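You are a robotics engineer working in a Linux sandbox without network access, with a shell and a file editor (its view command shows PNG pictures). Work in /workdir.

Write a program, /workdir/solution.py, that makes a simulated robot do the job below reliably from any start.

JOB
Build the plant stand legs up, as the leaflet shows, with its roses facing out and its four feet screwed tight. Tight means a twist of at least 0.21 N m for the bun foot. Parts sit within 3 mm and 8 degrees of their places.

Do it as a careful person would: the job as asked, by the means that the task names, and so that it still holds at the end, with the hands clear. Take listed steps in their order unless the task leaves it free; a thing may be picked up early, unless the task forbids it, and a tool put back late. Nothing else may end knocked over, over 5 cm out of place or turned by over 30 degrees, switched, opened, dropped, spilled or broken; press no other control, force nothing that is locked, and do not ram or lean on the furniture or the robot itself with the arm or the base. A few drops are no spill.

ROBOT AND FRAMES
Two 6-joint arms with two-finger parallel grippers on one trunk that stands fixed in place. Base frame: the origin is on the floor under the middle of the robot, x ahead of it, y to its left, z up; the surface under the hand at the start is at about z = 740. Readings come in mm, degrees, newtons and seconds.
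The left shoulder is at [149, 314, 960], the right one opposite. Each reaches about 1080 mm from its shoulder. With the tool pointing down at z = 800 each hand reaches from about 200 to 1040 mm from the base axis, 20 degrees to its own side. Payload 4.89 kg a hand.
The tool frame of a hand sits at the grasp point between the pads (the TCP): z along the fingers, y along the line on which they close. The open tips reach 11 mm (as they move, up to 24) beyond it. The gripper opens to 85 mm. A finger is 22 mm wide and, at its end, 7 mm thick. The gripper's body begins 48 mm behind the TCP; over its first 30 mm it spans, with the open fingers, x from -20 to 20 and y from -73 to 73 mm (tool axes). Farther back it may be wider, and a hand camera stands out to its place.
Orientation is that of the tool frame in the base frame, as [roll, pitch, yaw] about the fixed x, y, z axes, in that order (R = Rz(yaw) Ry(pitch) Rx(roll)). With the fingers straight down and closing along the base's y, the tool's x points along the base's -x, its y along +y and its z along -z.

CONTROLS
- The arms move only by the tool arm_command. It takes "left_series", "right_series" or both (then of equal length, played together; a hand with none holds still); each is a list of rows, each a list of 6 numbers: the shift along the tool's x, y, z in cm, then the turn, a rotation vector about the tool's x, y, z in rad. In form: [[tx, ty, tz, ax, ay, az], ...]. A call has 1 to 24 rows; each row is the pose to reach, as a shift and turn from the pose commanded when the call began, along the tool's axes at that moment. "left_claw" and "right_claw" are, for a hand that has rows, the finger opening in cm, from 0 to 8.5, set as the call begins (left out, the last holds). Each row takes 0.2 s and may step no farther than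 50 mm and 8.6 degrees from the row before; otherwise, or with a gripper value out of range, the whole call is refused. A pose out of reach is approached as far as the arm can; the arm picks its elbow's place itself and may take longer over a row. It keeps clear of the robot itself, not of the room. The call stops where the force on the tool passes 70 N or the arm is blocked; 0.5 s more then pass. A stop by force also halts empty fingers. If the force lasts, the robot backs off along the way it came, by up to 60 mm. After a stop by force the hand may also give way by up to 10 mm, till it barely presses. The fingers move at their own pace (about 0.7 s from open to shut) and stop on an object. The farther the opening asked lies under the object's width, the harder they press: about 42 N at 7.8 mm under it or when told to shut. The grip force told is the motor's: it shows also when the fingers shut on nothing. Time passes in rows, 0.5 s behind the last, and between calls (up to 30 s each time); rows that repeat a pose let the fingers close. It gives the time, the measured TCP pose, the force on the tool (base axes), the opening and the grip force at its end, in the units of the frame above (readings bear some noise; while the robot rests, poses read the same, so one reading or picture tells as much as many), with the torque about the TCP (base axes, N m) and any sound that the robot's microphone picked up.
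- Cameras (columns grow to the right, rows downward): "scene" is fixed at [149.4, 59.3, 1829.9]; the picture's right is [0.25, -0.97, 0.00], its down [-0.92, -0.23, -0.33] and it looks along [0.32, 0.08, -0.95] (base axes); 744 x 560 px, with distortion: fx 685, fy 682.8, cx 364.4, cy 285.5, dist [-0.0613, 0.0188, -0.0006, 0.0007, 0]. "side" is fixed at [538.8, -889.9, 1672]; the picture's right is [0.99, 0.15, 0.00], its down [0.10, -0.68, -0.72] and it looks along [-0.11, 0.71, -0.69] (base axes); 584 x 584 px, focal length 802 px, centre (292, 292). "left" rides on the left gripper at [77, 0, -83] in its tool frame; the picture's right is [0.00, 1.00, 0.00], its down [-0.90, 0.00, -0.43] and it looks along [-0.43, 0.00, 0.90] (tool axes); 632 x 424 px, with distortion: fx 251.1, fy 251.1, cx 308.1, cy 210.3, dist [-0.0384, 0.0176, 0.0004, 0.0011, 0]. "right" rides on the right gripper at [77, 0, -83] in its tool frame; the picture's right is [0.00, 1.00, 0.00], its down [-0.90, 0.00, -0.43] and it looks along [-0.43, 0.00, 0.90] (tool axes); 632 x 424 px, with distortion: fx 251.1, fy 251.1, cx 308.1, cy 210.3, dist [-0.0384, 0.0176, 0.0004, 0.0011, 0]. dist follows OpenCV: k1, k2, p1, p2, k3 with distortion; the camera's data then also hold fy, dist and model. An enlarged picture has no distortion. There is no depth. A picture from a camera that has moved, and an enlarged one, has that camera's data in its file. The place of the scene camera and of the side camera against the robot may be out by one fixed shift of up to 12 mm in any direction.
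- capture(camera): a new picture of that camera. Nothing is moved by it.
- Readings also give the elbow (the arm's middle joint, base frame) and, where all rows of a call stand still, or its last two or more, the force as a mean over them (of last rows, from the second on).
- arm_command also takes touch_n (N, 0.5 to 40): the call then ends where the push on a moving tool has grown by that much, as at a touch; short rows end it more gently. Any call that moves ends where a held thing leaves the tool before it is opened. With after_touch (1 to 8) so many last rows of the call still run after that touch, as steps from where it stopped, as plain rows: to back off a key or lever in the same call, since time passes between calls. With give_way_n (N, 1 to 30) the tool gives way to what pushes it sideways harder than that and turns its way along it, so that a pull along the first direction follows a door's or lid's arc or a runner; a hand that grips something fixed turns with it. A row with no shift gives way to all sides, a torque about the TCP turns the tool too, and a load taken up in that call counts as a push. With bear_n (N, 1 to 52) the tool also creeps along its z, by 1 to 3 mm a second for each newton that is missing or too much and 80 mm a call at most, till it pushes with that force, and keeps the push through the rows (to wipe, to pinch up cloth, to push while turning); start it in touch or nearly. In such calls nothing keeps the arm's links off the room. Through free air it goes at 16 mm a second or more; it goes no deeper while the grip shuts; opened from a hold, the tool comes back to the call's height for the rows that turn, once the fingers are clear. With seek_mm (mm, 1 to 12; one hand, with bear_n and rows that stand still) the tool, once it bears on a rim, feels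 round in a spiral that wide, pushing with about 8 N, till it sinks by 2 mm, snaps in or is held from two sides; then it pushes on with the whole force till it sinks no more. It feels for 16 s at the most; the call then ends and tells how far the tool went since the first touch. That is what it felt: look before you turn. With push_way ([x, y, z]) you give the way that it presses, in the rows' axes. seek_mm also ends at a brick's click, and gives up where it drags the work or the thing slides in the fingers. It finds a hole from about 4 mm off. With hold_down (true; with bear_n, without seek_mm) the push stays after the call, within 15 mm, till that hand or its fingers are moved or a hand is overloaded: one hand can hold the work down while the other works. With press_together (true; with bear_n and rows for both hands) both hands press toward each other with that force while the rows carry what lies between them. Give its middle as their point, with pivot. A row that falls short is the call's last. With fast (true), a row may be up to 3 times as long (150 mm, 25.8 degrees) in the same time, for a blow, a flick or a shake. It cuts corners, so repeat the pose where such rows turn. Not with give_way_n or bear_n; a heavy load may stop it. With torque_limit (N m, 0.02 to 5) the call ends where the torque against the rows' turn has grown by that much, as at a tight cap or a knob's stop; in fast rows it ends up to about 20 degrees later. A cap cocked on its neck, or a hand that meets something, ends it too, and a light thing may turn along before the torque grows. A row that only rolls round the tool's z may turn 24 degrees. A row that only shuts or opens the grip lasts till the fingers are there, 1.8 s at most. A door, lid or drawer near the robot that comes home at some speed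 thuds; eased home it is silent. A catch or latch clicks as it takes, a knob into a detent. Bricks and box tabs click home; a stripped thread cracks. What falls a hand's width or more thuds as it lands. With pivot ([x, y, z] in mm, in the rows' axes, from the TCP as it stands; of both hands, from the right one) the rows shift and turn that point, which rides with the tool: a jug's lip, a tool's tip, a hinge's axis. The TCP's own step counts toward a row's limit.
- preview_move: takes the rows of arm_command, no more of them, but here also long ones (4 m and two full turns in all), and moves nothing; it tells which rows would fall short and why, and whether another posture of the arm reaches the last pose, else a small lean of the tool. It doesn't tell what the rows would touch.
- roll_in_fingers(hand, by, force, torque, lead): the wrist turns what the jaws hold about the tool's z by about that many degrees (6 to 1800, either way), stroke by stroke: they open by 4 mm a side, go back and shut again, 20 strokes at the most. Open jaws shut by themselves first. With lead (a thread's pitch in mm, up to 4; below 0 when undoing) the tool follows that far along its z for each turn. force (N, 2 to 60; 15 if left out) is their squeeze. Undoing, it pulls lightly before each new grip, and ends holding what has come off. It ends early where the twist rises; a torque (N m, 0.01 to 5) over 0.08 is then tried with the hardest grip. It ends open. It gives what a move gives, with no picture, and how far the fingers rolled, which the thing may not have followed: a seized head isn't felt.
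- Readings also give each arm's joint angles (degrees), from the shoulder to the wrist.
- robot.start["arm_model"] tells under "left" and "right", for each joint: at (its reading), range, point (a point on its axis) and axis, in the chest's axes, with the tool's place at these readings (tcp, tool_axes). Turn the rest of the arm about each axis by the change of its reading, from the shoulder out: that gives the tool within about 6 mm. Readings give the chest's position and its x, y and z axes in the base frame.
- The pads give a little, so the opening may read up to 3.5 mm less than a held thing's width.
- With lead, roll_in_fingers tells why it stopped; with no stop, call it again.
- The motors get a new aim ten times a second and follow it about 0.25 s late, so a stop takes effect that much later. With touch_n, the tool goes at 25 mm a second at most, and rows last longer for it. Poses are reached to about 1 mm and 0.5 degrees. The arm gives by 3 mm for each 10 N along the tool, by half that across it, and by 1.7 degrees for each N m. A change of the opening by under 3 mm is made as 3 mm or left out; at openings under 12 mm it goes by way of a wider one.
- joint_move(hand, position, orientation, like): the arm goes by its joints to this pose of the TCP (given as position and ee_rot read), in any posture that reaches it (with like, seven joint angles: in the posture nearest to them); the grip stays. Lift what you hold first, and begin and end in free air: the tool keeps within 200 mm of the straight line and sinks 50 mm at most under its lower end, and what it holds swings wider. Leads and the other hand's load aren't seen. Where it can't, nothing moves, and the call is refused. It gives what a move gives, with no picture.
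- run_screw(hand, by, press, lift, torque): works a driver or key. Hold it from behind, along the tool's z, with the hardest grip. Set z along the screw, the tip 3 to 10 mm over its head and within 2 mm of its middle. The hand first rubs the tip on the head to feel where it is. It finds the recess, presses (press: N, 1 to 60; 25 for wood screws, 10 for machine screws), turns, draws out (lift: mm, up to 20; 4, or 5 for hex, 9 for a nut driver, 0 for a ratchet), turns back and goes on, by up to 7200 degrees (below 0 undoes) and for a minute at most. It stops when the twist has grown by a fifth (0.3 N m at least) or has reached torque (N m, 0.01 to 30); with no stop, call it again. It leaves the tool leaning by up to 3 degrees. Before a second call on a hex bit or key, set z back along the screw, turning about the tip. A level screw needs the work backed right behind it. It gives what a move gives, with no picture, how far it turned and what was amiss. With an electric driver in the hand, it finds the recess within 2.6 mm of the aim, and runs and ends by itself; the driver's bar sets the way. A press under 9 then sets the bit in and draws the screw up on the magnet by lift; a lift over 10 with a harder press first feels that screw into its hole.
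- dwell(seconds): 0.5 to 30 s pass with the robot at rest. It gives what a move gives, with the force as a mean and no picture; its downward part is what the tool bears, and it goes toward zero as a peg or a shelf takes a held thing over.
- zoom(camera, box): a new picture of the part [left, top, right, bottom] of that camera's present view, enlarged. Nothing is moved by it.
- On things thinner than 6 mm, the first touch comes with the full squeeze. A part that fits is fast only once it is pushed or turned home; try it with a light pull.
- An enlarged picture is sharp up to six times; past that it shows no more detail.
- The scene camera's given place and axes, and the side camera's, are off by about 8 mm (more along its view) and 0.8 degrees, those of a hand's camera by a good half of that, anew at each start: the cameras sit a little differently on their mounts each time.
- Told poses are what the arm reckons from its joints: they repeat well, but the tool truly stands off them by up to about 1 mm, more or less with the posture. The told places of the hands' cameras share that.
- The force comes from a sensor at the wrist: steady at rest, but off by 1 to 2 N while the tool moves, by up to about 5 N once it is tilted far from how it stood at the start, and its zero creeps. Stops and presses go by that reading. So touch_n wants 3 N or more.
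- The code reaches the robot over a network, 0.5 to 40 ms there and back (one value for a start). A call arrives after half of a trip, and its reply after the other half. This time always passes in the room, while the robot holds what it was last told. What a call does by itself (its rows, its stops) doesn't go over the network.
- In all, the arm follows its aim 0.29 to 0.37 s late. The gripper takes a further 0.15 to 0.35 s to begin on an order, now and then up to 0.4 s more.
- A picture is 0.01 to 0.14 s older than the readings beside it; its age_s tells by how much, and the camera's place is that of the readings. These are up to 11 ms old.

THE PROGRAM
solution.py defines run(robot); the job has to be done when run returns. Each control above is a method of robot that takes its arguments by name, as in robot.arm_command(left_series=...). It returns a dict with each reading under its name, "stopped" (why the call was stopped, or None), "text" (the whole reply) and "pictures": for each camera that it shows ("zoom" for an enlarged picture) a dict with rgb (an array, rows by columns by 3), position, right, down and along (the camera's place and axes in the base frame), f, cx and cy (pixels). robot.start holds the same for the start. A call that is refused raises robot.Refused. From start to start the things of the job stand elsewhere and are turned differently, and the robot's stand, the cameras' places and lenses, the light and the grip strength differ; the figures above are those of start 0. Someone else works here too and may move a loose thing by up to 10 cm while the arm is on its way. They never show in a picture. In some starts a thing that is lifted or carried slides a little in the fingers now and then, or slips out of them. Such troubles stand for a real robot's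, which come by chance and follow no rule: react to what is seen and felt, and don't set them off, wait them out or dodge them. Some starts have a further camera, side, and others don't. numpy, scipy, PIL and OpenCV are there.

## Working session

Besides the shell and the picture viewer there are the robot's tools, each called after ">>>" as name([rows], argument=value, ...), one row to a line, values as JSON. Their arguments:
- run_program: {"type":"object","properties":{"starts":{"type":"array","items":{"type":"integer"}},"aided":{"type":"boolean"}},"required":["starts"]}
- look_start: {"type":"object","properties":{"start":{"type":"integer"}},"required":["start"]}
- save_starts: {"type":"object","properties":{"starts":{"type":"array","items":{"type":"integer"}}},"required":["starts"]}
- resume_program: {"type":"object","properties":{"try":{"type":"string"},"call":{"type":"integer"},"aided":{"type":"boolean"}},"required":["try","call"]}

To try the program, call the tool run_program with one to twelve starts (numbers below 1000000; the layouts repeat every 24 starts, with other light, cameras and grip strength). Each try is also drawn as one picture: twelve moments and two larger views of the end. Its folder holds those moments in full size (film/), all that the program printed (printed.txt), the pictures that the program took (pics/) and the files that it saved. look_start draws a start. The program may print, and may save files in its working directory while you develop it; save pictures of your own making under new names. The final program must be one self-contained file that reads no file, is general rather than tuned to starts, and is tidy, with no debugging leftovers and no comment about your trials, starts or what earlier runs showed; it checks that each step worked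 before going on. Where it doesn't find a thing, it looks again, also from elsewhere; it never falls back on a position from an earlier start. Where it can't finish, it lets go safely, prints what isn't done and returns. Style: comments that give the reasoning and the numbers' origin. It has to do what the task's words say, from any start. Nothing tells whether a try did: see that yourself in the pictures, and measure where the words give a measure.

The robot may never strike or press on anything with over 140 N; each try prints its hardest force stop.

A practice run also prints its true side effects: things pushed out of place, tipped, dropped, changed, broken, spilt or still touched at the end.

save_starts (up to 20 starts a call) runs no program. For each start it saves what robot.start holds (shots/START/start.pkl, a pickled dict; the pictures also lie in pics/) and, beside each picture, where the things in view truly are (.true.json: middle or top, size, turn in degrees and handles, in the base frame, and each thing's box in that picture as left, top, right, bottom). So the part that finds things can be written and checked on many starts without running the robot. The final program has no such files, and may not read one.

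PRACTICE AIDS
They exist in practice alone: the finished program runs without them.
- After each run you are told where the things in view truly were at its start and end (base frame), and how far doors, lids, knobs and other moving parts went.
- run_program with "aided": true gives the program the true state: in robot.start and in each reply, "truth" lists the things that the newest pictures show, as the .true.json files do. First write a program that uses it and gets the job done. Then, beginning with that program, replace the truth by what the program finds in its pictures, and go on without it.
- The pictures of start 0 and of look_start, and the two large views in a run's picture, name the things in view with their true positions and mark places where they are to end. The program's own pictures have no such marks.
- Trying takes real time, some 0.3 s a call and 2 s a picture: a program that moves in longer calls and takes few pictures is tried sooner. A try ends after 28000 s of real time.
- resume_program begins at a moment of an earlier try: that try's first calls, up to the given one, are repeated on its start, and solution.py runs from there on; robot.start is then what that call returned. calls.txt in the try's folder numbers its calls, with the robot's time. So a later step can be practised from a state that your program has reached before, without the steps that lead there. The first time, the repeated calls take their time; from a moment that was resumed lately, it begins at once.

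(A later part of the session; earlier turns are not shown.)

```bash
cd /workdir; cat src/75_plan*
```

```text
# ---------------------------------------------------------------- choosing how to grip

HOVER = 60.0        # the hand stops this far over a grip; it clears the pegs and every part's top
SIGHT = 45.0        # with a part this far over a rod, the hand's camera sees the tip past it
SPARE = 16.0        # the fingers open this much wider than the part
LEAST_GAP = -2.0    # as a last resort the hand may use up this much of the obstacles' margins
NO_ARM = np.array([[0, 0, -1e4, 0]])


def raised(T, height):
    return shift(z=height) @ T


class Hold:
    """A way to grip a part: the tool's pose in the part's frame, the width between the pads, a cost."""

    def __init__(self, tool, width, cost, spare=SPARE):
        self.tool, self.width, self.cost, self.opening = tool, width, cost, width + spare
        # Fingers that shut farther than this are empty; a block taken by its corners may turn to two thirds of that width.
        self.least = 0.55 * width
        # This gives the full squeeze, yet fingers that lose their part don't close on a rod.
        self.shut = max(self.least - 4, 0)


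def holds(width, frames, rows):
    """Each row gives x and z of the point between the fingertips, the hand's lean, and the cost."""
    return [Hold(frame @ hand_pose((x, 0, z), 0, lean) @ shift(z=-tip_reach(width)), width, cost)
            for x, z, lean, cost in rows for frame in frames]


def both_ways(*rows):
    return [(sign * x, z, sign * lean, cost) for x, z, lean, cost in rows for sign in (1, -1)]


# Parts are taken deep, so that one that slides is still held; blocks and aprons then slide home on their own.
# A block goes far down its rod, so the hand leans to let the rod pass between palm and camera, or behind the plug.
# An apron is taken off its middle, which puts the nearer rod's tip in the nook under the camera's stalk.
# A rail is taken beside its notch, the camera over one hole. The steep leans serve for far and fallen parts.
HOLDS = {
    BLOCKS: holds(32, turns(90), [(-4, 9, -20, 0), (-4, 22, -20, 5), (-3, 14, 40, 5), (-5, 18, 55, 9), (5, 18, -60, 9), (0, 7, 0, 1),
                                  (-2, 9, 20, 2), (4, 14, -40, 3), (4, 24, -70, 9)] + both_ways((5, 27, 30, 12), (5, 26, 45, 13))),
    APRONS: holds(14, turns(180), [(22, 13, 0, 0), (22, 25, 0, 5), (0, 13, 0, 1), (-22, 13, 0, 2)] + both_ways(
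        (-4, 20, 25, 3), (-8, 18, 45, 6), (42, 20, 0, 7), (38, 20, 25, 8), (35, 18, 45, 9), (35, 22, 62, 10))),
    LEGS: holds(27, [LEVEL], [(0, 57, 0, 0)] + both_ways((-6, 62, 20, 2), (-9, 62, 32, 3), (-12, 62, 45, 4), (-9, 66, 75, 9), *(
        (x, z + dz, lean, cost + abs(dz) / 7) for dz in (0, -20, 20) for x, z, lean, cost in
        ((-4, 58, 45, 5), (-6, 52, 60, 6), (-9, 45, 90, 3), (-6, 40, 120, 5), (-4, 34, 135, 6))))),
    RAILS: holds(20, [LEVEL, RAIL_FLIP], [(28, 2.5, 0, 0), (-28, 2.5, 0, 2)] + both_ways(
        (24, 6.6, 25, 4), (-24, 6.6, 25, 4), (24, 9.8, 45, 8), (-24, 9.8, 45, 8), (55, 2.5, 0, 6), (55, 6.6, 25, 10))),
    FEET: holds(32, [LEVEL], [(0, 3.5, 0, 0)] + both_ways(
        (-2.6, 6, 20, 2), (-3.5, 8.3, 32, 3), (-4.5, 10.3, 45, 4), (-5, 12, 57, 6), (-5, 13, 66, 8), (-9, 13, 90, 4), (-4.5, 16, 135, 6))),
}
# Taken by one end, the fingers pointing along it, a rail serves as a rake.
RAKE_HOLDS = holds(20, [LEVEL, RAIL_FLIP], [(-85, 9.8, -45, 20)])
HOLDS[RAILS] += RAKE_HOLDS
# Heights over its seat at which a part may be let go; an apron is still 12 mm in its slots at the last.
EARLY = dict.fromkeys((BLOCKS, APRONS), np.arange(0, 29, 3.5))


# Where no usual hold fits, the pads may meet a part anywhere between these two points.
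SPINES = {BLOCKS: [(0, 0, 12), (0, 0, 29)], APRONS: [(-46, 0, 19.5), (46, 0, 19.5)], LEGS: [(0, 0, 15), (0, 0, 80)],
          RAILS: [(-100, 0, 6), (100, 0, 6)], FEET: [(0, 0, 12), (0, 0, 15)]}


class Grip:
    """One hand at a part that has a given pose.

    The hand comes and goes through the offsets in `out`; it lets go `early` above that pose.
    """

    def __init__(self, hand, hold, pose, out=(HOVER * UP,), early=0.0):
        self.hand, self.hold, self.pose, self.out, self.early = hand, hold, pose, list(out), early
        self.tool, self.cost = pose @ hold.tool, 0.0

    def way(self, stride=22.0):
        """Tool poses from the grip outward."""
        steps = [0 * UP]
        for offset in self.out:
            steps += list(np.linspace(steps[-1], offset, int(np.ceil(norm(offset - steps[-1]) / stride)) + 1)[1:])
        return [shift(*step) @ self.tool for step in steps]


class Stroke(Grip):
    """A rail comes down behind a part, its tip slanting away, and draws it toward a side; the pose is the rail's last."""

    def __init__(self, hand, hold, part, bench, side, slant, length):
        frame = shift(*part.middle[:2], bench[2, 3]) @ turn("z", side)
        x, _, z = apply(inverse(frame) @ part.pose, part.shape.hull).T
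        behind = np.max(z * np.tan(np.radians(slant)) - x) + 12
        pose = frame @ shift(length - behind, 0, 6) @ turn("y", 90 + slant) @ shift(-RAIL.bounds[1, 0], 0, -RAIL_HEIGHT)
        self.part, self.pull, self.style = part, length * frame[:3, 0], (side, slant, length)
        super().__init__(hand, hold, pose if hold.tool[2, 2] < 0 else pose @ RAIL_FLIP, [-self.pull, (z.max() + 15) * UP - self.pull])


def free_grip(hand, part, numbers, lift):
    """A grip from five numbers between -1 and 1, with a first lift straight up; the fingers always close level."""
    along, side, lean, deep, across = numbers
    a, b = apply(part.pose, SPINES[part.kind])
    # Something long that lies flat has to be taken across; a block may be taken by its corners.
    side = heading(b - a) + 180 * (side < 0) if norm((b - a)[:2]) > 40 else 200 * side
    tool = hand_pose((a + b + along * (b - a)) / 2, side, 72 * lean)
    width = 2 * round(np.ptp(apply(part.pose, part.shape.hull) @ tool[:3, 1]) / 2)
    # The fingertips reach 4 to 14 mm past that point, and it stays 5 mm inside the pads' edges.
    tool = tool @ shift(6 * across, 0, 9 + 5 * deep - tip_reach(width))
    cost = abs(across) + 1.5 * (1 - deep) + abs(lean) + 0.02 * norm((b - a)[:2]) * abs(along)
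    return Grip(hand, Hold(inverse(part.pose) @ tool, width, cost, 10), part.pose, [lift * UP] * (lift > 0))


class Planner:
    """Chooses hands and grips for the site as it is now; each check is made once."""

    def __init__(self, rig, site):
        self.rig, self.site = rig, site
        self.known = {}

    def _room(self, hand, without):
        return Room(self.rig.arms[hand], self.site.solids(*without), NO_ARM)

    @staticmethod
    def _gaps(room, grip, enough):
        """The open hand's gap to each obstacle on the way to a grip, and the joint angles there; None if out of reach."""
        Q = []
        for T in grip.way():
            Q.append(room.arm.solve(raised(T, grip.early)))
            if Q[-1] is None:
                return None, None
        Q, skin = np.array(Q), hand_skin(grip.hold.opening)
        gaps = room.gaps(Q[:1], skin, enough)[0]
        if gaps.min() > -5 and len(Q) > 1:
            gaps = np.minimum(gaps, room.gaps(Q[1:], skin, enough).min(0))
        return gaps, Q

    def _best(self, hand, hold, poses, without, rise, early=0.0):
        """The cheapest of these poses for a hand to grip at, coming straight down from that height, or None."""
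        room = self._room(hand, without)
        grips = []
        # With the camera toward the shoulder the wrist is in the middle of its range; try those first.
        for pose in sorted(poses, key=lambda T: (T @ hold.tool)[:3, 0] @ unit(T[:3, 3] - room.arm.shoulder)):
            grip = Grip(hand, hold, pose, [(rise - early) * UP], early)
            tilt = np.degrees(np.arccos(np.clip(-grip.tool[2, 2], -1, 1)))
            gaps, Q = self._gaps(room, grip, 8.0) if tilt < 77 and abs(grip.tool[2, 1]) < 0.3 else (None, None)
            if gaps is not None and gaps.min() > -0.5:
                gaps = np.minimum(gaps, room.gaps(Q[:1], hand_skin(hold.width), 8.0)[0])
            # Fingertips close over the bench, which is the first obstacle, are no fault; the arm needs play for corrections.
            if gaps is not None and gaps[0] > -0.5 and gaps[1:].min() > 0.5:
                strain = 0.5 * np.sum(8 - gaps[1:]) + 0.3 * max(15 - room.arm.play(Q), 0) + 0.005 * abs(Q[0, 5])
                grip.cost = strain + 0.03 * tilt + 0.1 * early
                grips.append(grip)
                if strain < 1.5 * len(grips):
                    break
        return min(grips, key=lambda g: g.cost, default=None)

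    def squeeze_in(self, part, *without):
        """Search all ways of pinching a part for the one with most room; gives that room and the grip."""
        def room_at(grip):
            gaps, Q = self._gaps(room, grip, 12.0)
            if gaps is None:
                # Lead the search toward poses with the wrist nearer to the shoulder.
                return -100 - 0.1 * norm(apply(grip.tool, [0, 0, -room.arm.tool]) - shoulder), 0.0
            # The part itself and the bench only have to be missed, also as the tips swing forward in shutting.
            return min(gaps[2:].min(), 12 + 12 * min(gaps[:2].min() - 2, 0)), room.arm.play(Q)

        def fault(numbers):
            grip = free_grip(hand, part, numbers, lift)
            gap, play = room_at(grip)
            return grip.hold.cost - gap - 0.2 * min(play, 12)

        best, lift = (-np.inf, None), self.site.lift_needed(part, part.pose)
        for hand in sorted(HANDS, key=lambda h: norm(self.rig.arms[h].shoulder - part.middle)):
            room = Room(self.rig.arms[hand], [part.solid(0.0)] + self.site.solids(part, *without), NO_ARM)
            shoulder = room.arm.shoulder
            if best[0] > 6 or norm(shoulder - part.middle) > room.arm.reach:
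                break
            numbers = differential_evolution(fault, [(-1, 1)] * 5, strategy="randtobest1bin", popsize=30, maxiter=40, tol=0,
                                             recombination=0.9, polish=False, seed=int(self.rig.reading["time"])).x
            grip = free_grip(hand, part, numbers, lift)
            # The way out is the freest, for hand and part, of straight up, eight slanting ones and straight back.
            ways = [apply(turn("z", a), [r, 0, max(HOVER, lift + 20)]) for r, a in [(0, 0)] + [(45, a) for a in range(0, 360, 45)]]
            ways = [Grip(hand, grip.hold, part.pose, grip.out + [end]) for end in ways + [lift * UP - 120 * grip.tool[:3, 2]]]
            around, load = self._room(hand, (part, *without)), apply(inverse(grip.hold.tool), part.kind.skin)
            grip = max(ways, key=lambda g: room_at(g)[0] + min(around.gap_along(g.way(12)[1 + 2 * len(grip.out):], load), 2)
                       + 0.3 * around.gap_along(g.way()[-1:], hand_skin(g.hold.opening), 20.0))
            best = max(best, (room_at(grip)[0], grip), key=lambda b: b[0])
        return best

    def _once(self, key, work):
            self.known[key] = work()

    def on_bench(self, hand, hold, part, pose, *without):
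        """A grip on a part that rests at this pose, or None."""
        def work():
            rise = max(HOVER, self.site.lift_needed(part, pose))
            grip = self._best(hand, hold, [pose @ S for S in SAME[part.kind]], (part, *without), rise)
            if grip:
                grip.cost += 5 * part.mishaps.count((hand, hold))
            return grip
        return self._once((hand, hold, part, pose.tobytes(), without), work)

    def on_stand(self, hand, hold, kind, seat):
        """A grip with which a part goes to this seat, or None."""
        def work():
            pose = self.site.stand.pose @ seat
            poses, rise = [pose @ S for S in SAME[kind] if S[2, 2] > 0], ROD_TIP + SIGHT - seat_height(kind, seat)
            if kind is FEET and hold.tool[2, 2] > -0.999:
                # A foot is screwed on by the wrist, so the hand has to be on its axis.
                return None
            grips = (self._best(hand, hold, poses, (), rise, early) for early in EARLY.get(kind, [0])[::2])
            return min(itertools.islice(filter(None, grips), 2), key=lambda g: g.cost, default=None)
        return self._once((hand, hold, seat.tobytes()), work)

    def finishes(self, hand, hold, kind, seats):
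        grips = [(self.on_stand(hand, hold, kind, seat), seat) for seat in seats]
        return min((g for g in grips if g[0]), key=lambda g: g[0].cost, default=None)

    def direct(self, parts, seats, busy):
        """The cheapest way from the bench straight to a seat: (part, pick, put, seat), or None."""
        best, least = None, np.inf
        for hold, hand in itertools.product(sorted(HOLDS[parts[0].kind], key=lambda h: h.cost), HANDS):
            cost = hold.cost + 3 * (hand != busy)
            for part in parts:
                pick = cost < least and self.on_bench(hand, hold, part, part.pose)
                put = pick and cost + pick.cost < least and self.finishes(hand, hold, part.kind, seats)
                if put and cost + pick.cost + put[0].cost < least:
                    best, least = (part, pick, *put), cost + pick.cost + put[0].cost
        return best

    def picks(self, part, *without):
        grips = [self.on_bench(hand, hold, part, part.pose, *without) for hold in HOLDS[part.kind] for hand in HANDS]
        return sorted(filter(None, grips), key=lambda g: g.cost + g.hold.cost)

    def resting_places(self, part, tilts):
        """Poses in which a part can be set down on the bare bench, the better places first."""
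        for spot, tilt in itertools.product(self.site.free_spots(part)[:14], tilts):
            round_here = part.kind in (LEGS, FEET) and abs(tilt[2, 2]) > 0.9
            for yaw in [LEVEL] if round_here else turns(30):
                if self.site.has_room(part, spot @ yaw @ tilt):
                    yield spot @ yaw @ tilt

    def set_down(self, part, picks, tilts, useful):
        """A way to a place on the bench at which `useful` gives a cost: (part, pick, put, None), or None."""
        best, least, found = None, np.inf, 0
        for pose in self.resting_places(part, tilts):
            for pick in picks[:6]:
                put = self.on_bench(pick.hand, pick.hold, part, pose)
                if put:
                    cost = pick.hold.cost + pick.cost + put.cost + useful(pose)
                    found += cost < np.inf
                    if cost < least:
                        best, least = (part, pick, put, None), cost
                    break
            if found >= 8:
                break
        return best

    def regrip(self, part, seats):
        """A move after which the part can go straight to a seat; else one that leaves it nearer to upright."""
        kind, picks = part.kind, self.picks(part)
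        if not picks:
            return None
        ends = [(hold.cost + put[0].cost, hand, hold) for hold in HOLDS[kind] for hand in HANDS
                for put in [self.finishes(hand, hold, kind, seats)] if put]
        ends.sort(key=lambda end: end[0])

        def finishing(pose):
            return next((cost + grip.cost for cost, hand, hold in ends
                         for grip in [self.on_bench(hand, hold, part, pose)] if grip), np.inf)

        upright, as_it_is = kind.resting(seats[0]), kind.resting(part.pose)
        lying = [tilts[0] for tilts, _ in kind.rests if abs(tilts[0][2, 2]) < 0.5 and part.pose[2, 2] < -0.5]
        for tilts in ([upright], [as_it_is], lying):
            plan = self.set_down(part, picks, tilts, finishing)
            if plan:
                return plan
        return self.set_down(part, picks, lying, lambda pose: 0.0)

    def best_stroke(self, part):
        """The stroke that brings a part nearest to a shoulder, and the neighbours in its way; or None."""
        neighbours, hold, rated = self.site.neighbours(part), RAKE_HOLDS[0], []
        skin = np.vstack([hand_skin(hold.width), apply(inverse(hold.tool), RAILS.skin)])
        for hand in HANDS:
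            arm, fixed = self.rig.arms[hand], self._room(hand, (part, *neighbours))
            loose, toward = Room(arm, [t.solid(2.5) for t in neighbours], NO_ARM), arm.shoulder - part.middle
            # A slant of 20 degrees would tip a standing leg over.
            slants = (0, 10) if np.ptp(apply(part.pose, part.shape.hull)[:, 2]) > 60 else (0, 10, 20)
            for side, slant, length in itertools.product(heading(toward) + np.arange(-60, 61, 10), slants, (70, 110, 150)):
                stroke = Stroke(hand, hold, part, self.site.bench, side, slant, length)
                Q = [arm.solve(T) for T in stroke.way(20.0)]
                if all(q is not None for q in Q):
                    drawn = apply(inverse(stroke.tool) @ shift(*stroke.pull) @ part.pose, part.kind.skin)
                    gaps = [np.minimum(room.gaps(np.array(Q), skin, 10.0).min(0), room.gaps(np.array(Q[:length // 20]), drawn, 10.0).min(0))
                            for room in (fixed, loose)]
                    gap, in_the_way = gaps[0][1:].min(), [t for t, g in zip(neighbours, gaps[1]) if g < 5]
                    if gap > 4:
                        rated.append((gap + 0.1 * stroke.pull @ unit(toward) - 4 * len(in_the_way), stroke, in_the_way))
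        return max(rated, key=lambda r: r[0])[1:] if rated else None

    def rake(self, part, keep_from, depth):
        """A move in which a rail draws a part toward the robot, or one that makes ready for that; or None."""
        def pick_at(rail, pose):
            return min(filter(None, (self.on_bench(stroke.hand, hold, rail, pose) for hold in RAKE_HOLDS)), key=lambda g: g.cost, default=None)

        rails = [rail for rail in self.site.loose(RAILS) if rail is not part]
        stroke, in_the_way = rails and self.best_stroke(part) or (None, ())
        if in_the_way or not stroke:
            return in_the_way and depth and self.fetch(in_the_way[0], (part, *keep_from), depth - 1)
        for rail in rails:
            pick = pick_at(rail, rail.pose)
            if pick:
                return rail, pick, Stroke(pick.hand, pick.hold, part, self.site.bench, *stroke.style), None
        moves = (self.set_down(rail, self.picks(rail), [RAILS.nearest_rest(rail.pose)],
                               lambda pose: getattr(pick_at(rail, pose), "cost", np.inf)) for rail in rails)
        return next(filter(None, moves), None)

    def fetch(self, part, keep_from=(), depth=2):
        """A move that brings a part out into the open, or that first takes away a neighbour in the way of that."""
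        def openness(pose):
            # In the open the plainest hold works, and the part is well away from where it was in the way.
            if any(norm(pose[:3, 3] - other.middle) < 180 for other in (part, *keep_from)):
                return np.inf
            return min((grip.cost for hand in HANDS for grip in [self.on_bench(hand, HOLDS[part.kind][0], part, pose)] if grip), default=20.0)

        def lift_out(picks):
            tilts = part.kind.nearest_rest(part.pose), part.kind.resting(part.pose)
            return next(filter(None, (self.set_down(part, picks, [tilt], openness) for tilt in tilts)), None)

        picks, neighbours = self.picks(part), self.site.neighbours(part)
        if picks:
            return lift_out(picks)
        gap, pick = self.squeeze_in(part)
        wider, freer = self.squeeze_in(part, *neighbours) if gap < 6 and depth else (gap, pick)
        for other in neighbours if wider > max(gap + 2, 2) else ():
            in_the_way = self._gaps(Room(self.rig.arms[freer.hand], [other.solid(2.5)], NO_ARM), freer, 12.0)[0][0] < min(wider, 6)
            plan = in_the_way and self.fetch(other, (part, *keep_from), depth - 1)
            if plan:
                return plan
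        return (gap > 2 and not part.mishaps and lift_out([pick]) or self.rake(part, keep_from, depth)
                or gap > LEAST_GAP and lift_out([pick]))

    def fetch_early(self):
        """A move for a part that no usual hold would reach any more past the finished stand, or None."""
        later = copy.copy(self.site)
        later.clutter = self.site.clutter + [(kind.shape, later.stand.pose @ seat, 1.5) for kind, seats, _ in STEPS for seat in seats]
        planner = Planner(self.rig, later)
        cut_off = (part for part in later.loose(*PARTS) if not any(
            planner.on_bench(hand, hold, part, part.pose, *later.neighbours(part)) for hold in HOLDS[part.kind] for hand in HANDS))
        return next(filter(None, map(self.fetch, cut_off)), None)

    def next_move(self, parts, seats, busy):
        def plans():
            yield from map(self.fetch, self.site.astray())
            yield not self.site.built_in() and self.fetch_early()
            yield self.direct(parts, seats, busy)
            yield from (self.regrip(part, seats) for part in parts)
            yield from map(self.fetch, parts)
        return next(filter(None, plans()), None)


# ---------------------------------------------------------------- the leaflet's steps
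# Seats are poses in the top's frame.

def seat_height(kind, seat):
    return apply(seat, kind.shape.hull)[:, 2].min()


def at_corners(z):
    return [turn("z", a) @ shift(-ROD_PITCH, -ROD_PITCH, z) for a in (0, 90, 180, 270)]


RAIL_SEAT = BOARD + BLOCK_HEIGHT + LEG_HEIGHT
# Each step gives the kind of part, the seats that it may take, and how many go on.
STEPS = [
    (BLOCKS, at_corners(BOARD), 4),
    (APRONS, [turn("z", a) @ shift(0, -ROD_PITCH, BOARD) for a in (0, 90, 180, 270)], 4),
    (LEGS, at_corners(BOARD + BLOCK_HEIGHT), 4),
    (RAILS, [turn("z", a) @ shift(z=RAIL_SEAT) for a in (45, 135)], 1),
    (RAILS, [turn("z", a) @ shift(z=RAIL_SEAT) @ RAIL_FLIP for a in (45, 135)], 1),
    (FEET, at_corners(RAIL_SEAT + RAIL_HEIGHT), 4),
]
```

```bash
cd /workdir; cat src/85_work* src/80_crew*
```

```text
# ---------------------------------------------------------------- picking up and putting down

class Handler(Crew):
    """Grips parts, keeps track of how they sit in the fingers, and lets them go."""

    def go(self, hand, poses, **options):
        stopped = self.rig.play(hand, poses, **options)
        if stopped:
            raise Trouble(f"the {hand} hand stopped: {stopped}")

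    def move(self, hand, goal, stride=25.0, **options):
        self.go(hand, straight(self.rig.aim[hand], goal, stride), **options)

    def line_up(self, hand, goal):
        """Come down to a pose more exactly than one move does; gives the aim's offset, or None after a touch."""
        offset = np.eye(4)
        for attempt in range(4):
            if attempt:
                # The joints stick by up to a millimetre, so a small correction needs a fresh run-up.
                self.move(hand, raised(goal, 7) @ offset)
            if self.rig.glide(hand, goal @ offset, 5.0, touch_n=6):
                return None
            miss = inverse(self.rig.pose(hand)) @ goal
            sideways = norm((goal[:3, 3] - self.rig.pose(hand)[:3, 3])[:2])
            if sideways + apart(LEVEL, miss)[1] < 0.4:
                break
            offset = offset @ blend(LEVEL, miss, 0.8)
        return offset

    def pick(self, part, grip):
        """Look at a part from close by, grip it and lift it; gives False if the grip has to be planned anew."""
        rig, site, hand, hold = self.rig, self.site, grip.hand, grip.hold
        self.travel(hand, grip.way()[-1], hold.opening, grip.out[-1][2])
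        view = self.look(hand, part.pose, part.shape.bounds, 22)
        seen = examine(view, part.kind, part.pose, spreads([3, 3, 0.3], [0.2, 0.2, 3]), 6, site.screens(part))
        if seen.support < part.kind.least:
            site.refute(part)
            raise Trouble(f"the {part.kind.name} is no longer where it was")
        change, offset, part.pose = seen.pose @ inverse(part.pose), seen.middle - part.middle, seen.pose
        if norm(offset) > 5 or apart(LEVEL, change)[1] > 8:
            return False
        # In a tight spot the hand keeps the direction that was found to be free.
        grip = Grip(hand, hold, (change if hold in HOLDS[part.kind] else shift(*offset)) @ grip.pose, grip.out)
        self.move(hand, grip.way()[-1])
        self.go(hand, grip.way(5.0)[-2::-1], touch_n=7)
        # The fingers draw the part into their middle and square with their pads.
        miss = inverse(rig.pose(hand)) @ grip.tool
        opening = rig.grip(hand, hold.shut)
        if not hold.least < opening < hold.width + 4:
            rig.grip(hand, hold.opening)
            raise Trouble(f"the fingers shut to {opening:.0f} mm on the {part.kind.name}")
        site.loads[hand] = Load(part, hold, shift(miss[0, 3], 0, miss[2, 3]) @ inverse(hold.tool))
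        part.times_gripped += 1
        self.go(hand, grip.way(8.0)[1:])
        self.sight_held(hand)
        return True

    def _look_at_held(self, hand, bounds=None, border=0.0):
        view = self.look(hand, None if bounds is None else self.rig.pose(hand) @ self.site.loads[hand].seated, bounds, border)
        view.cover_fingers(self.rig.opening(hand), 0.3)
        return view

    def sight_held(self, hand, closely=False):
        """Measure how the part sits in the fingers; gives whether it was found there."""
        load, tool = self.site.loads[hand], self.rig.pose(hand)
        part, shape, before = load.part, load.part.shape, tool @ load.seated
        if load.hold not in HOLDS[part.kind]:
            return False
        views, others = [self._look_at_held(hand, shape.bounds, 14)], self.site.screens(part)
        support, T = find_held(views[0], shape, before, others, range(-4, 29, 4), range(-21, 22, 7))
        if support < 0.75 and part.kind in LONG:
            # Held off its middle, a long part may have swung till it hangs straight down.
            lever = apply(inverse(PADS) @ load.seated, shape.middle)
            tips = np.sign(np.cross(lever, -tool[2, :3])[1]) * np.arange(0, 99, 7)
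            swung = find_held(self._look_at_held(hand), shape, before, others, range(0, 29, 7), tips)
            support, T = swung if apart(before, swung[1])[1] > 15 else (support, T)
        if support < 0.5:
            return False
        if closely:
            T = refit_held(views, shape, T, others, 1.0, 1.0, 2.5)
            load.seated = inverse(tool) @ T
            # A long part fills the picture, so its two ends get enlarged ones of their own.
            for end in (0, 1) if part.kind in LONG else ():
                bounds = shape.bounds.copy()
                bounds[1 - end, 0] = 0.8 * bounds[end, 0]
                if views[0].clear(apply(T, corners(bounds))).any():
                    views.append(self._look_at_held(hand, bounds, 3))
            T = refit_held(views[1:] or views, shape, T, others, 1.0, 1.0, 1.5)
        part.pose, load.seated = T, inverse(tool) @ T
        return True

    def check_hold(self, hand, found):
        """A part that has tipped, or a long one that has slid, is better set down and gripped anew."""
        load = self.site.loads[hand]
        limits = np.array((4.0, 4.0) if load.part.kind in LONG else (20.0, 8.0)) * (1 + load.part.times_gripped // 4)
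        if not found or np.any(load.slip() > limits):
            raise BadHold(f"the {load.part.kind.name} has slid in the fingers")

    def let_go(self, hand):
        self.rig.grip(hand, self.site.loads.pop(hand).hold.opening)

    def way_down(self, grip):
        """Tool poses that take the held part from its first touch of the bench to lying as planned."""
        load, room = self.site.loads[grip.hand], self._room(grip.hand, NO_ARM)
        hull, pivot = load.part.shape.hull, (inverse(load.seated) @ PADS)[:3, 3]
        # The hand leans to undo a tip in the fingers, as far as there is room for that.
        for share in (1.0, 0.7, 0.4, 0.0):
            tool = blend(grip.tool, load.tool_for(grip.pose), share)
            tool = shift(*apply(grip.pose, pivot) - (tool @ PADS)[:3, 3]) @ tool
            if room.gap_along([tool, raised(tool, HOVER + 10)], hand_skin(load.hold.opening)) > -1:
                break
        # The bench undoes the rest: the part rolls down about its lowest corner, turning between the pads.
        hanging = tool @ load.seated
        heel = hull[np.argmin(apply(hanging, hull)[:, 2] + 0.3 * apply(grip.pose, hull)[:, 2])]
        poses = [blend(hanging, grip.pose, share) for share in np.linspace(0, 1, int(apart(hanging, grip.pose)[1] / 2) + 1)]
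        return [shift(*(T - grip.pose)[:3, :3] @ (pivot - heel)) @ tool for T in poses]

    def set_down(self, grip):
        """Put the held part on the bench."""
        rig, hand, part = self.rig, grip.hand, self.site.loads[grip.hand].part
        self.travel(hand, raised(self.way_down(grip)[0], HOVER), below=HOVER)
        self.sight_held(hand)
        way = self.way_down(grip)
        self.move(hand, raised(way[0], max(rig.aim[hand][2, 3] - way[0][2, 3], 15)))
        rig.glide(hand, raised(way[0], 6), 5.0, touch_n=7)
        if len(way) > 3:
            rig.glide(hand, raised(way[0], -3), 1.0, touch_n=4)
            miss = rig.pose(hand)[:3, 3] - way[0][:3, 3] - UP
            rig.play(hand, [shift(*share * miss) @ T for share, T in zip(np.linspace(1, 0, len(way)), way)], touch_n=15)
        rig.glide(hand, raised(way[-1], -3), 1.0, touch_n=4)
        self.let_go(hand)
        part.pose, part.askew = grip.pose, False
        self.move(hand, raised(rig.aim[hand], HOVER), 18.0)
        view = self.look(hand, part.pose, part.shape.bounds, 22)
        if self.site.stands_still(view, part) is False:
            seen = examine(view, part.kind, part.pose, lying_freedom(6, 6), 14, self.site.screens(part))
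            part.pose, part.lost = seen.pose, seen.support < part.kind.least + 0.1
            if part.lost:
                raise Trouble(f"the {part.kind.name} has not stayed where it was put")

    def put_back(self, hand):
        """Find the held part a place on the bench, resting as it did before."""
        load = self.site.loads[hand]
        part = load.part
        plan = Planner(self.rig, self.site).set_down(
            part, [Grip(hand, load.hold, part.pose)], [part.kind.nearest_rest(load.origin), part.kind.resting(load.origin)], lambda pose: 0.0)
        if not plan:
            raise Trouble(f"there is no room to put the {part.kind.name} down")
        self.set_down(plan[2])

    def rake(self, stroke):
        """Draw a part toward the robot with the held rail, put the rail down, and see where the part has got to."""
        rig, site, hand = self.rig, self.site, stroke.hand
        rise = stroke.out[-1][2]
        self.travel(hand, stroke.way()[-1], below=rise)
        self.check_hold(hand, self.sight_held(hand))
        end = site.loads[hand].tool_for(stroke.pose)
        stroke.part.lost = True
        # The stroke ends with a step back, so that the rail doesn't tip the part as it rises.
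        for offset in stroke.out[::-1] + [0 * UP, -8 * unit(stroke.pull), rise * UP - 8 * unit(stroke.pull)]:
            self.move(hand, shift(*offset) @ end, 5.0, touch_n=8)
        self.put_back(hand)
        site.forget_lost()
        self.survey(True)


# ---------------------------------------------------------------- getting about and looking

def other_hand(hand):
    return HANDS[hand == "left"]


class Crew:
    """Moves the two arms round the site and keeps the picture of it up to date."""

    def __init__(self, robot):
        self.rig = Rig(robot)
        self.site = Site(find_bench(self.rig.lenses["scene"]), self.rig.loads)
        eye, arms = self.rig.lenses["scene"].eye, self.rig.arms
        self.rests = {hand: rest_poses(arms[hand], arms[other_hand(hand)], self.site.bench, eye) for hand in HANDS}
        self.parked = {hand: False for hand in HANDS}

    def _room(self, hand, other_arm):
        return Room(self.rig.arms[hand], self.site.solids(), other_arm)

    def _skin(self, hand, opening):
        skin = hand_skin(round(max(opening or 0, self.rig.opening(hand)) / 4) * 4)
        if hand in self.site.loads:
            # Leave room for the part to slide down in the fingers on the way.
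            load = self.site.loads[hand]
            points = apply(load.seated, load.part.kind.skin)
            skin = np.vstack([skin, points, points - 15 * self.rig.pose(hand)[2, :3]])
        return skin

    def look(self, camera, T=None, bounds=None, border=8.0):
        """A new picture: the whole view, or enlarged round a box at pose T."""
        return self.rig.look(camera, None if T is None else apply(T, corners(bounds + [[-border], [border]])))

    def park(self, hand, keep_off=NO_ARM):
        """Take an arm to its best resting pose, of those that leave most room to these balls."""
        room, skin = self._room(hand, self.rig.balls(other_hand(hand))), self._skin(hand, None)
        free = [(T, q) for T, q in self.rests[hand] if room.gaps(q[None], skin).min() >= 8]
        free.sort(key=lambda rest: -min(ball_gap(room.arm.place(rest[1])[1][:, 6::2], keep_off)[0] // 25, 4))
        for thorough, (T, q) in itertools.chain(((False, rest) for rest in free[:16]), ((True, rest) for rest in free[:2])):
            way = room.route(self.rig.joints(hand), q, skin, thorough)
            if way:
                if apart(T, self.rig.pose(hand))[0] > 5:
                    self.rig.follow(hand, way, T)
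                self.parked[hand] = True
                return
        raise Trouble(f"the {hand} arm finds no way to a resting pose")

    def travel(self, hand, goal, opening=None, below=0.0):
        """Take a hand to a pose; the other arm makes way, also for a descent by `below` from there."""
        def gap_to(balls):
            return ball_gap(rig.balls(other)[None], balls.reshape(-1, 4))[0]

        rig, other, arm, skin = self.rig, other_hand(hand), self.rig.arms[hand], self._skin(hand, opening)
        if not self.parked[other]:
            self.park(other)
        q, lowest = arm.solve(goal), arm.solve(raised(goal, -below))
        way = q is not None and self._room(hand, NO_ARM).route(rig.joints(hand), q, skin)
        if way:
            marks = way + [q if lowest is None else lowest]
            swept = arm.place(np.vstack([np.linspace(a, b, 7) for a, b in zip(marks, marks[1:])]))[1][:, 6:]
            if gap_to(swept) < 50:
                self.park(other, swept[:, ::2].reshape(-1, 4))
            if gap_to(swept) < 30:
                way = gap_to(swept[-7:]) > 20 and self._room(hand, rig.balls(other)).route(rig.joints(hand), q, skin)
        if not way:
            raise Trouble(f"the {hand} arm finds no way")
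        self.parked[hand] = False
        rig.follow(hand, way, goal, opening)

    def viewpoints(self, hand, point, distances, leans):
        """Tool poses, free and in reach, from which the hand's camera looks at a point."""
        room, skin = self._room(hand, NO_ARM), hand_skin(85)
        poses = []
        for distance, lean, side in itertools.product(distances, leans, range(0, 360, 30)):
            T = hand_pose((0, 0, 0), side, lean)
            T = shift(*point - apply(T @ self.rig.seats[hand], [0, 0, distance])) @ T
            q = room.arm.solve(T)
            if q is not None and abs(q[5]) < 130 and room.gaps(q[None], skin).min() > 15:
                poses.append(T)
        return poses

    def views_round(self, hand, poses, count, T, bounds):
        """Pictures of a box at pose T, from some of these tool poses that differ as much as possible."""
        chosen = sorted(poses, key=lambda U: apart(U, self.rig.pose(hand))[1])[:1]
        while len(chosen) < min(count, len(poses)):
            chosen.append(max(poses, key=lambda U: min(apart(U, V)[1] + apart(U, V)[0] / 20 for V in chosen)))
        for tool in sorted(chosen, key=lambda U: self.rig.arms[hand].solve(U)[5]):
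            self.travel(hand, tool, 85)
            yield self.look(hand, T, bounds, 35)

    def _views_of_stand(self, hand):
        middle = self.site.stand.pose[:3, 3] + [0, 0, 60]
        poses = self.viewpoints(hand, middle, (330,), (-15, 0, 20))
        if len(poses) < 6:
            poses += self.viewpoints(hand, middle, (330, 420, 520), (10, 30))
        return self.views_round(hand, poses, 4, self.site.stand.pose, STAND.bounds)

    def calibrate(self):
        """Find the top, and with it how the three cameras truly sit."""
        rig, site = self.rig, self.site
        for hand in HANDS[::-1]:
            self.park(hand)
        whole = rig.look("scene")
        site.bench = find_bench(whole)
        site.clutter = [(UNKNOWN, site.bench, 10.0)]
        site.things = [find_top(whole, site.bench)]
        if site.stand.support < TOP.least:
            raise Trouble("the stand's top is not to be seen")
        views = [self.look("scene", site.stand.pose, STAND.bounds, 20)]
        views += [view for hand in HANDS for view in self._views_of_stand(hand)]
        height = TABLE_HEIGHT
        # The second round starts from the first one's mounts, and so takes in views that were fitted amiss.
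        for reaches, least in (((32, 10, 4), 0.7), ((6,), 0.55)):
            seen = {}
            for view in views:
                T, view.slack = site.stand.pose, np.eye(4)
                for reach in reaches:
                    T, support = fit([view], STAND, T, spreads([15, 15, 8 if view is views[0] else 4], [0.5, 0.5, 1.5]), reach)
                if support > least:
                    seen[view] = T
            by_hand = [T for view, T in seen.items() if view.camera in HANDS]
            if len(by_hand) < 2:
                raise Trouble("the hands' cameras don't find the stand's top")
            # Start from one common pose of the top; what a view disagrees by goes over into its camera's mount.
            things = [[STAND, shift(*np.mean(by_hand, 0)[:2, 3], height) @ turn("z", heading(by_hand[0][:3, 0]))]]
            for view, T in seen.items():
                view.slack = inverse(view.pose) @ things[0][1] @ inverse(T) @ view.pose
            doubts = {view.camera: spreads([4 if view.camera in HANDS else 12] * 3, [0.6] * 3) for view in seen}
            height = adjust_mounts(list(seen), things, rig.mounts, doubts, height)
            site.stand.pose = things[0][1]
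        bench = raised(find_bench(whole), height - TABLE_HEIGHT)
        site.bench = fit([whole], BENCH, bench, lying_freedom(3, 0.3), 4, frame=bench @ shift(300, -400))[0]
        site.doubt = 0.0

    def find_stand_again(self, view):
        """Follow the stand if it has been moved."""
        site = self.site
        before = site.stand.pose
        for start in (lambda: before, lambda: find_top(view, site.bench).pose):
            T = start()
            yaw = heading(before[:3, 0])
            site.move_stand(shift(*T[:2, 3], before[2, 3]) @ turn("z", yaw + wrap(heading(T[:3, 0]) - yaw, 90)))
            T, support = fit([view], STAND, site.stand.pose, lying_freedom(5, 3), 8, site.screens(site.stand))
            if support > TOP.least:
                site.move_stand(T)
                return
        site.move_stand(before)

    def survey(self, tumbled):
        """Look over the bench from above, and with the hands' cameras where something is still missing."""
        site = self.site
        for hand in HANDS:
            self.park(hand)
        view = self.rig.mosaic(np.vstack([kit_area(site.bench), kit_area(site.bench, z=100)]))
        self.find_stand_again(view)
        top = site.take_in(view, tumbled)
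        site.seen, site.clutter = top.seen, find_clutter(top)
        if site.wanted():
            # A missing part may stand anywhere, so keep over the height of a leg, and higher over the stand.
            site.clutter += [(Shape(hidden=[box(0, BENCH_DEPTH, -KIT_WIDTH, 0, 0, LEG_HEIGHT + 10)]), site.bench, 5.0),
                             (Shape(hidden=[box(-110, 110, -110, 110, 0, ROD_TIP + 35)]), site.stand.pose, 5.0)]
            try:
                self.search(top)
            finally:
                for part in site.loose(*PARTS):
                    top.blank(part)
                site.clutter = find_clutter(top)
        if not site.wanted():
            site.lost_at.clear()

    def inspect(self, point, count):
        """Views of a place on the bench from several sides, laid flat, till no part is missing any more."""
        site = self.site
        options = {hand: self.viewpoints(hand, point + 30 * UP, (330, 420), (0, 18) if count > 1 else (-15, 0)) for hand in HANDS}
        hand = max(HANDS, key=lambda h: len(options[h]) - 4 * self.parked[h])
        tops = []
        for view in self.views_round(hand, options[hand], count, shift(*point), box(-130, 130, -130, 130, 0, 60)):
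            tops.append(site.take_in(view, True))
            site.seen |= tops[-1].seen
            if not site.wanted():
                break
        return tops

    def search(self, overhead):
        """Look for missing parts with the hands' cameras: near where they were lost, then all over, hidden places first."""
        site = self.site
        cells = grid(np.array([120.0, 300.0, 480.0]), np.arange(-880.0, 0, 190)).reshape(-1, 3)
        unseen = cv2.blur(np.float32(~site.seen), (130, 130))[tuple(np.int32((cells[:, :2] - TopView.ORIGIN) / TopView.CELL).T)]
        unvisited = list(apply(site.bench, cells[np.argsort(-np.round(unseen, 1), kind="stable")]))
        suspects, checked = [], []
        for start in site.lost_at[::-1]:
            near = [p for p in overhead.suspects(site.wanted()) + [site.stand.pose[:3, 3]] if norm((p - start)[:2]) < 350]
            suspects += sorted(near, key=lambda p: norm(p - start)) + [np.r_[start[:2], site.bench[2, 3]]]
        while site.wanted() and (suspects or unvisited):
            if not suspects:
                suspects = [p for top in self.inspect(unvisited.pop(0), 1) for p in top.suspects(site.wanted())]
                continue
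            point = suspects.pop(0)
            if len(checked) < 8 and all(norm(point - p) > 60 for p in checked):
                checked.append(point)
                tops = self.inspect(point, 4)
                if len(tops) > 1:
                    site.take_in_askew([overhead] + tops, point)
```

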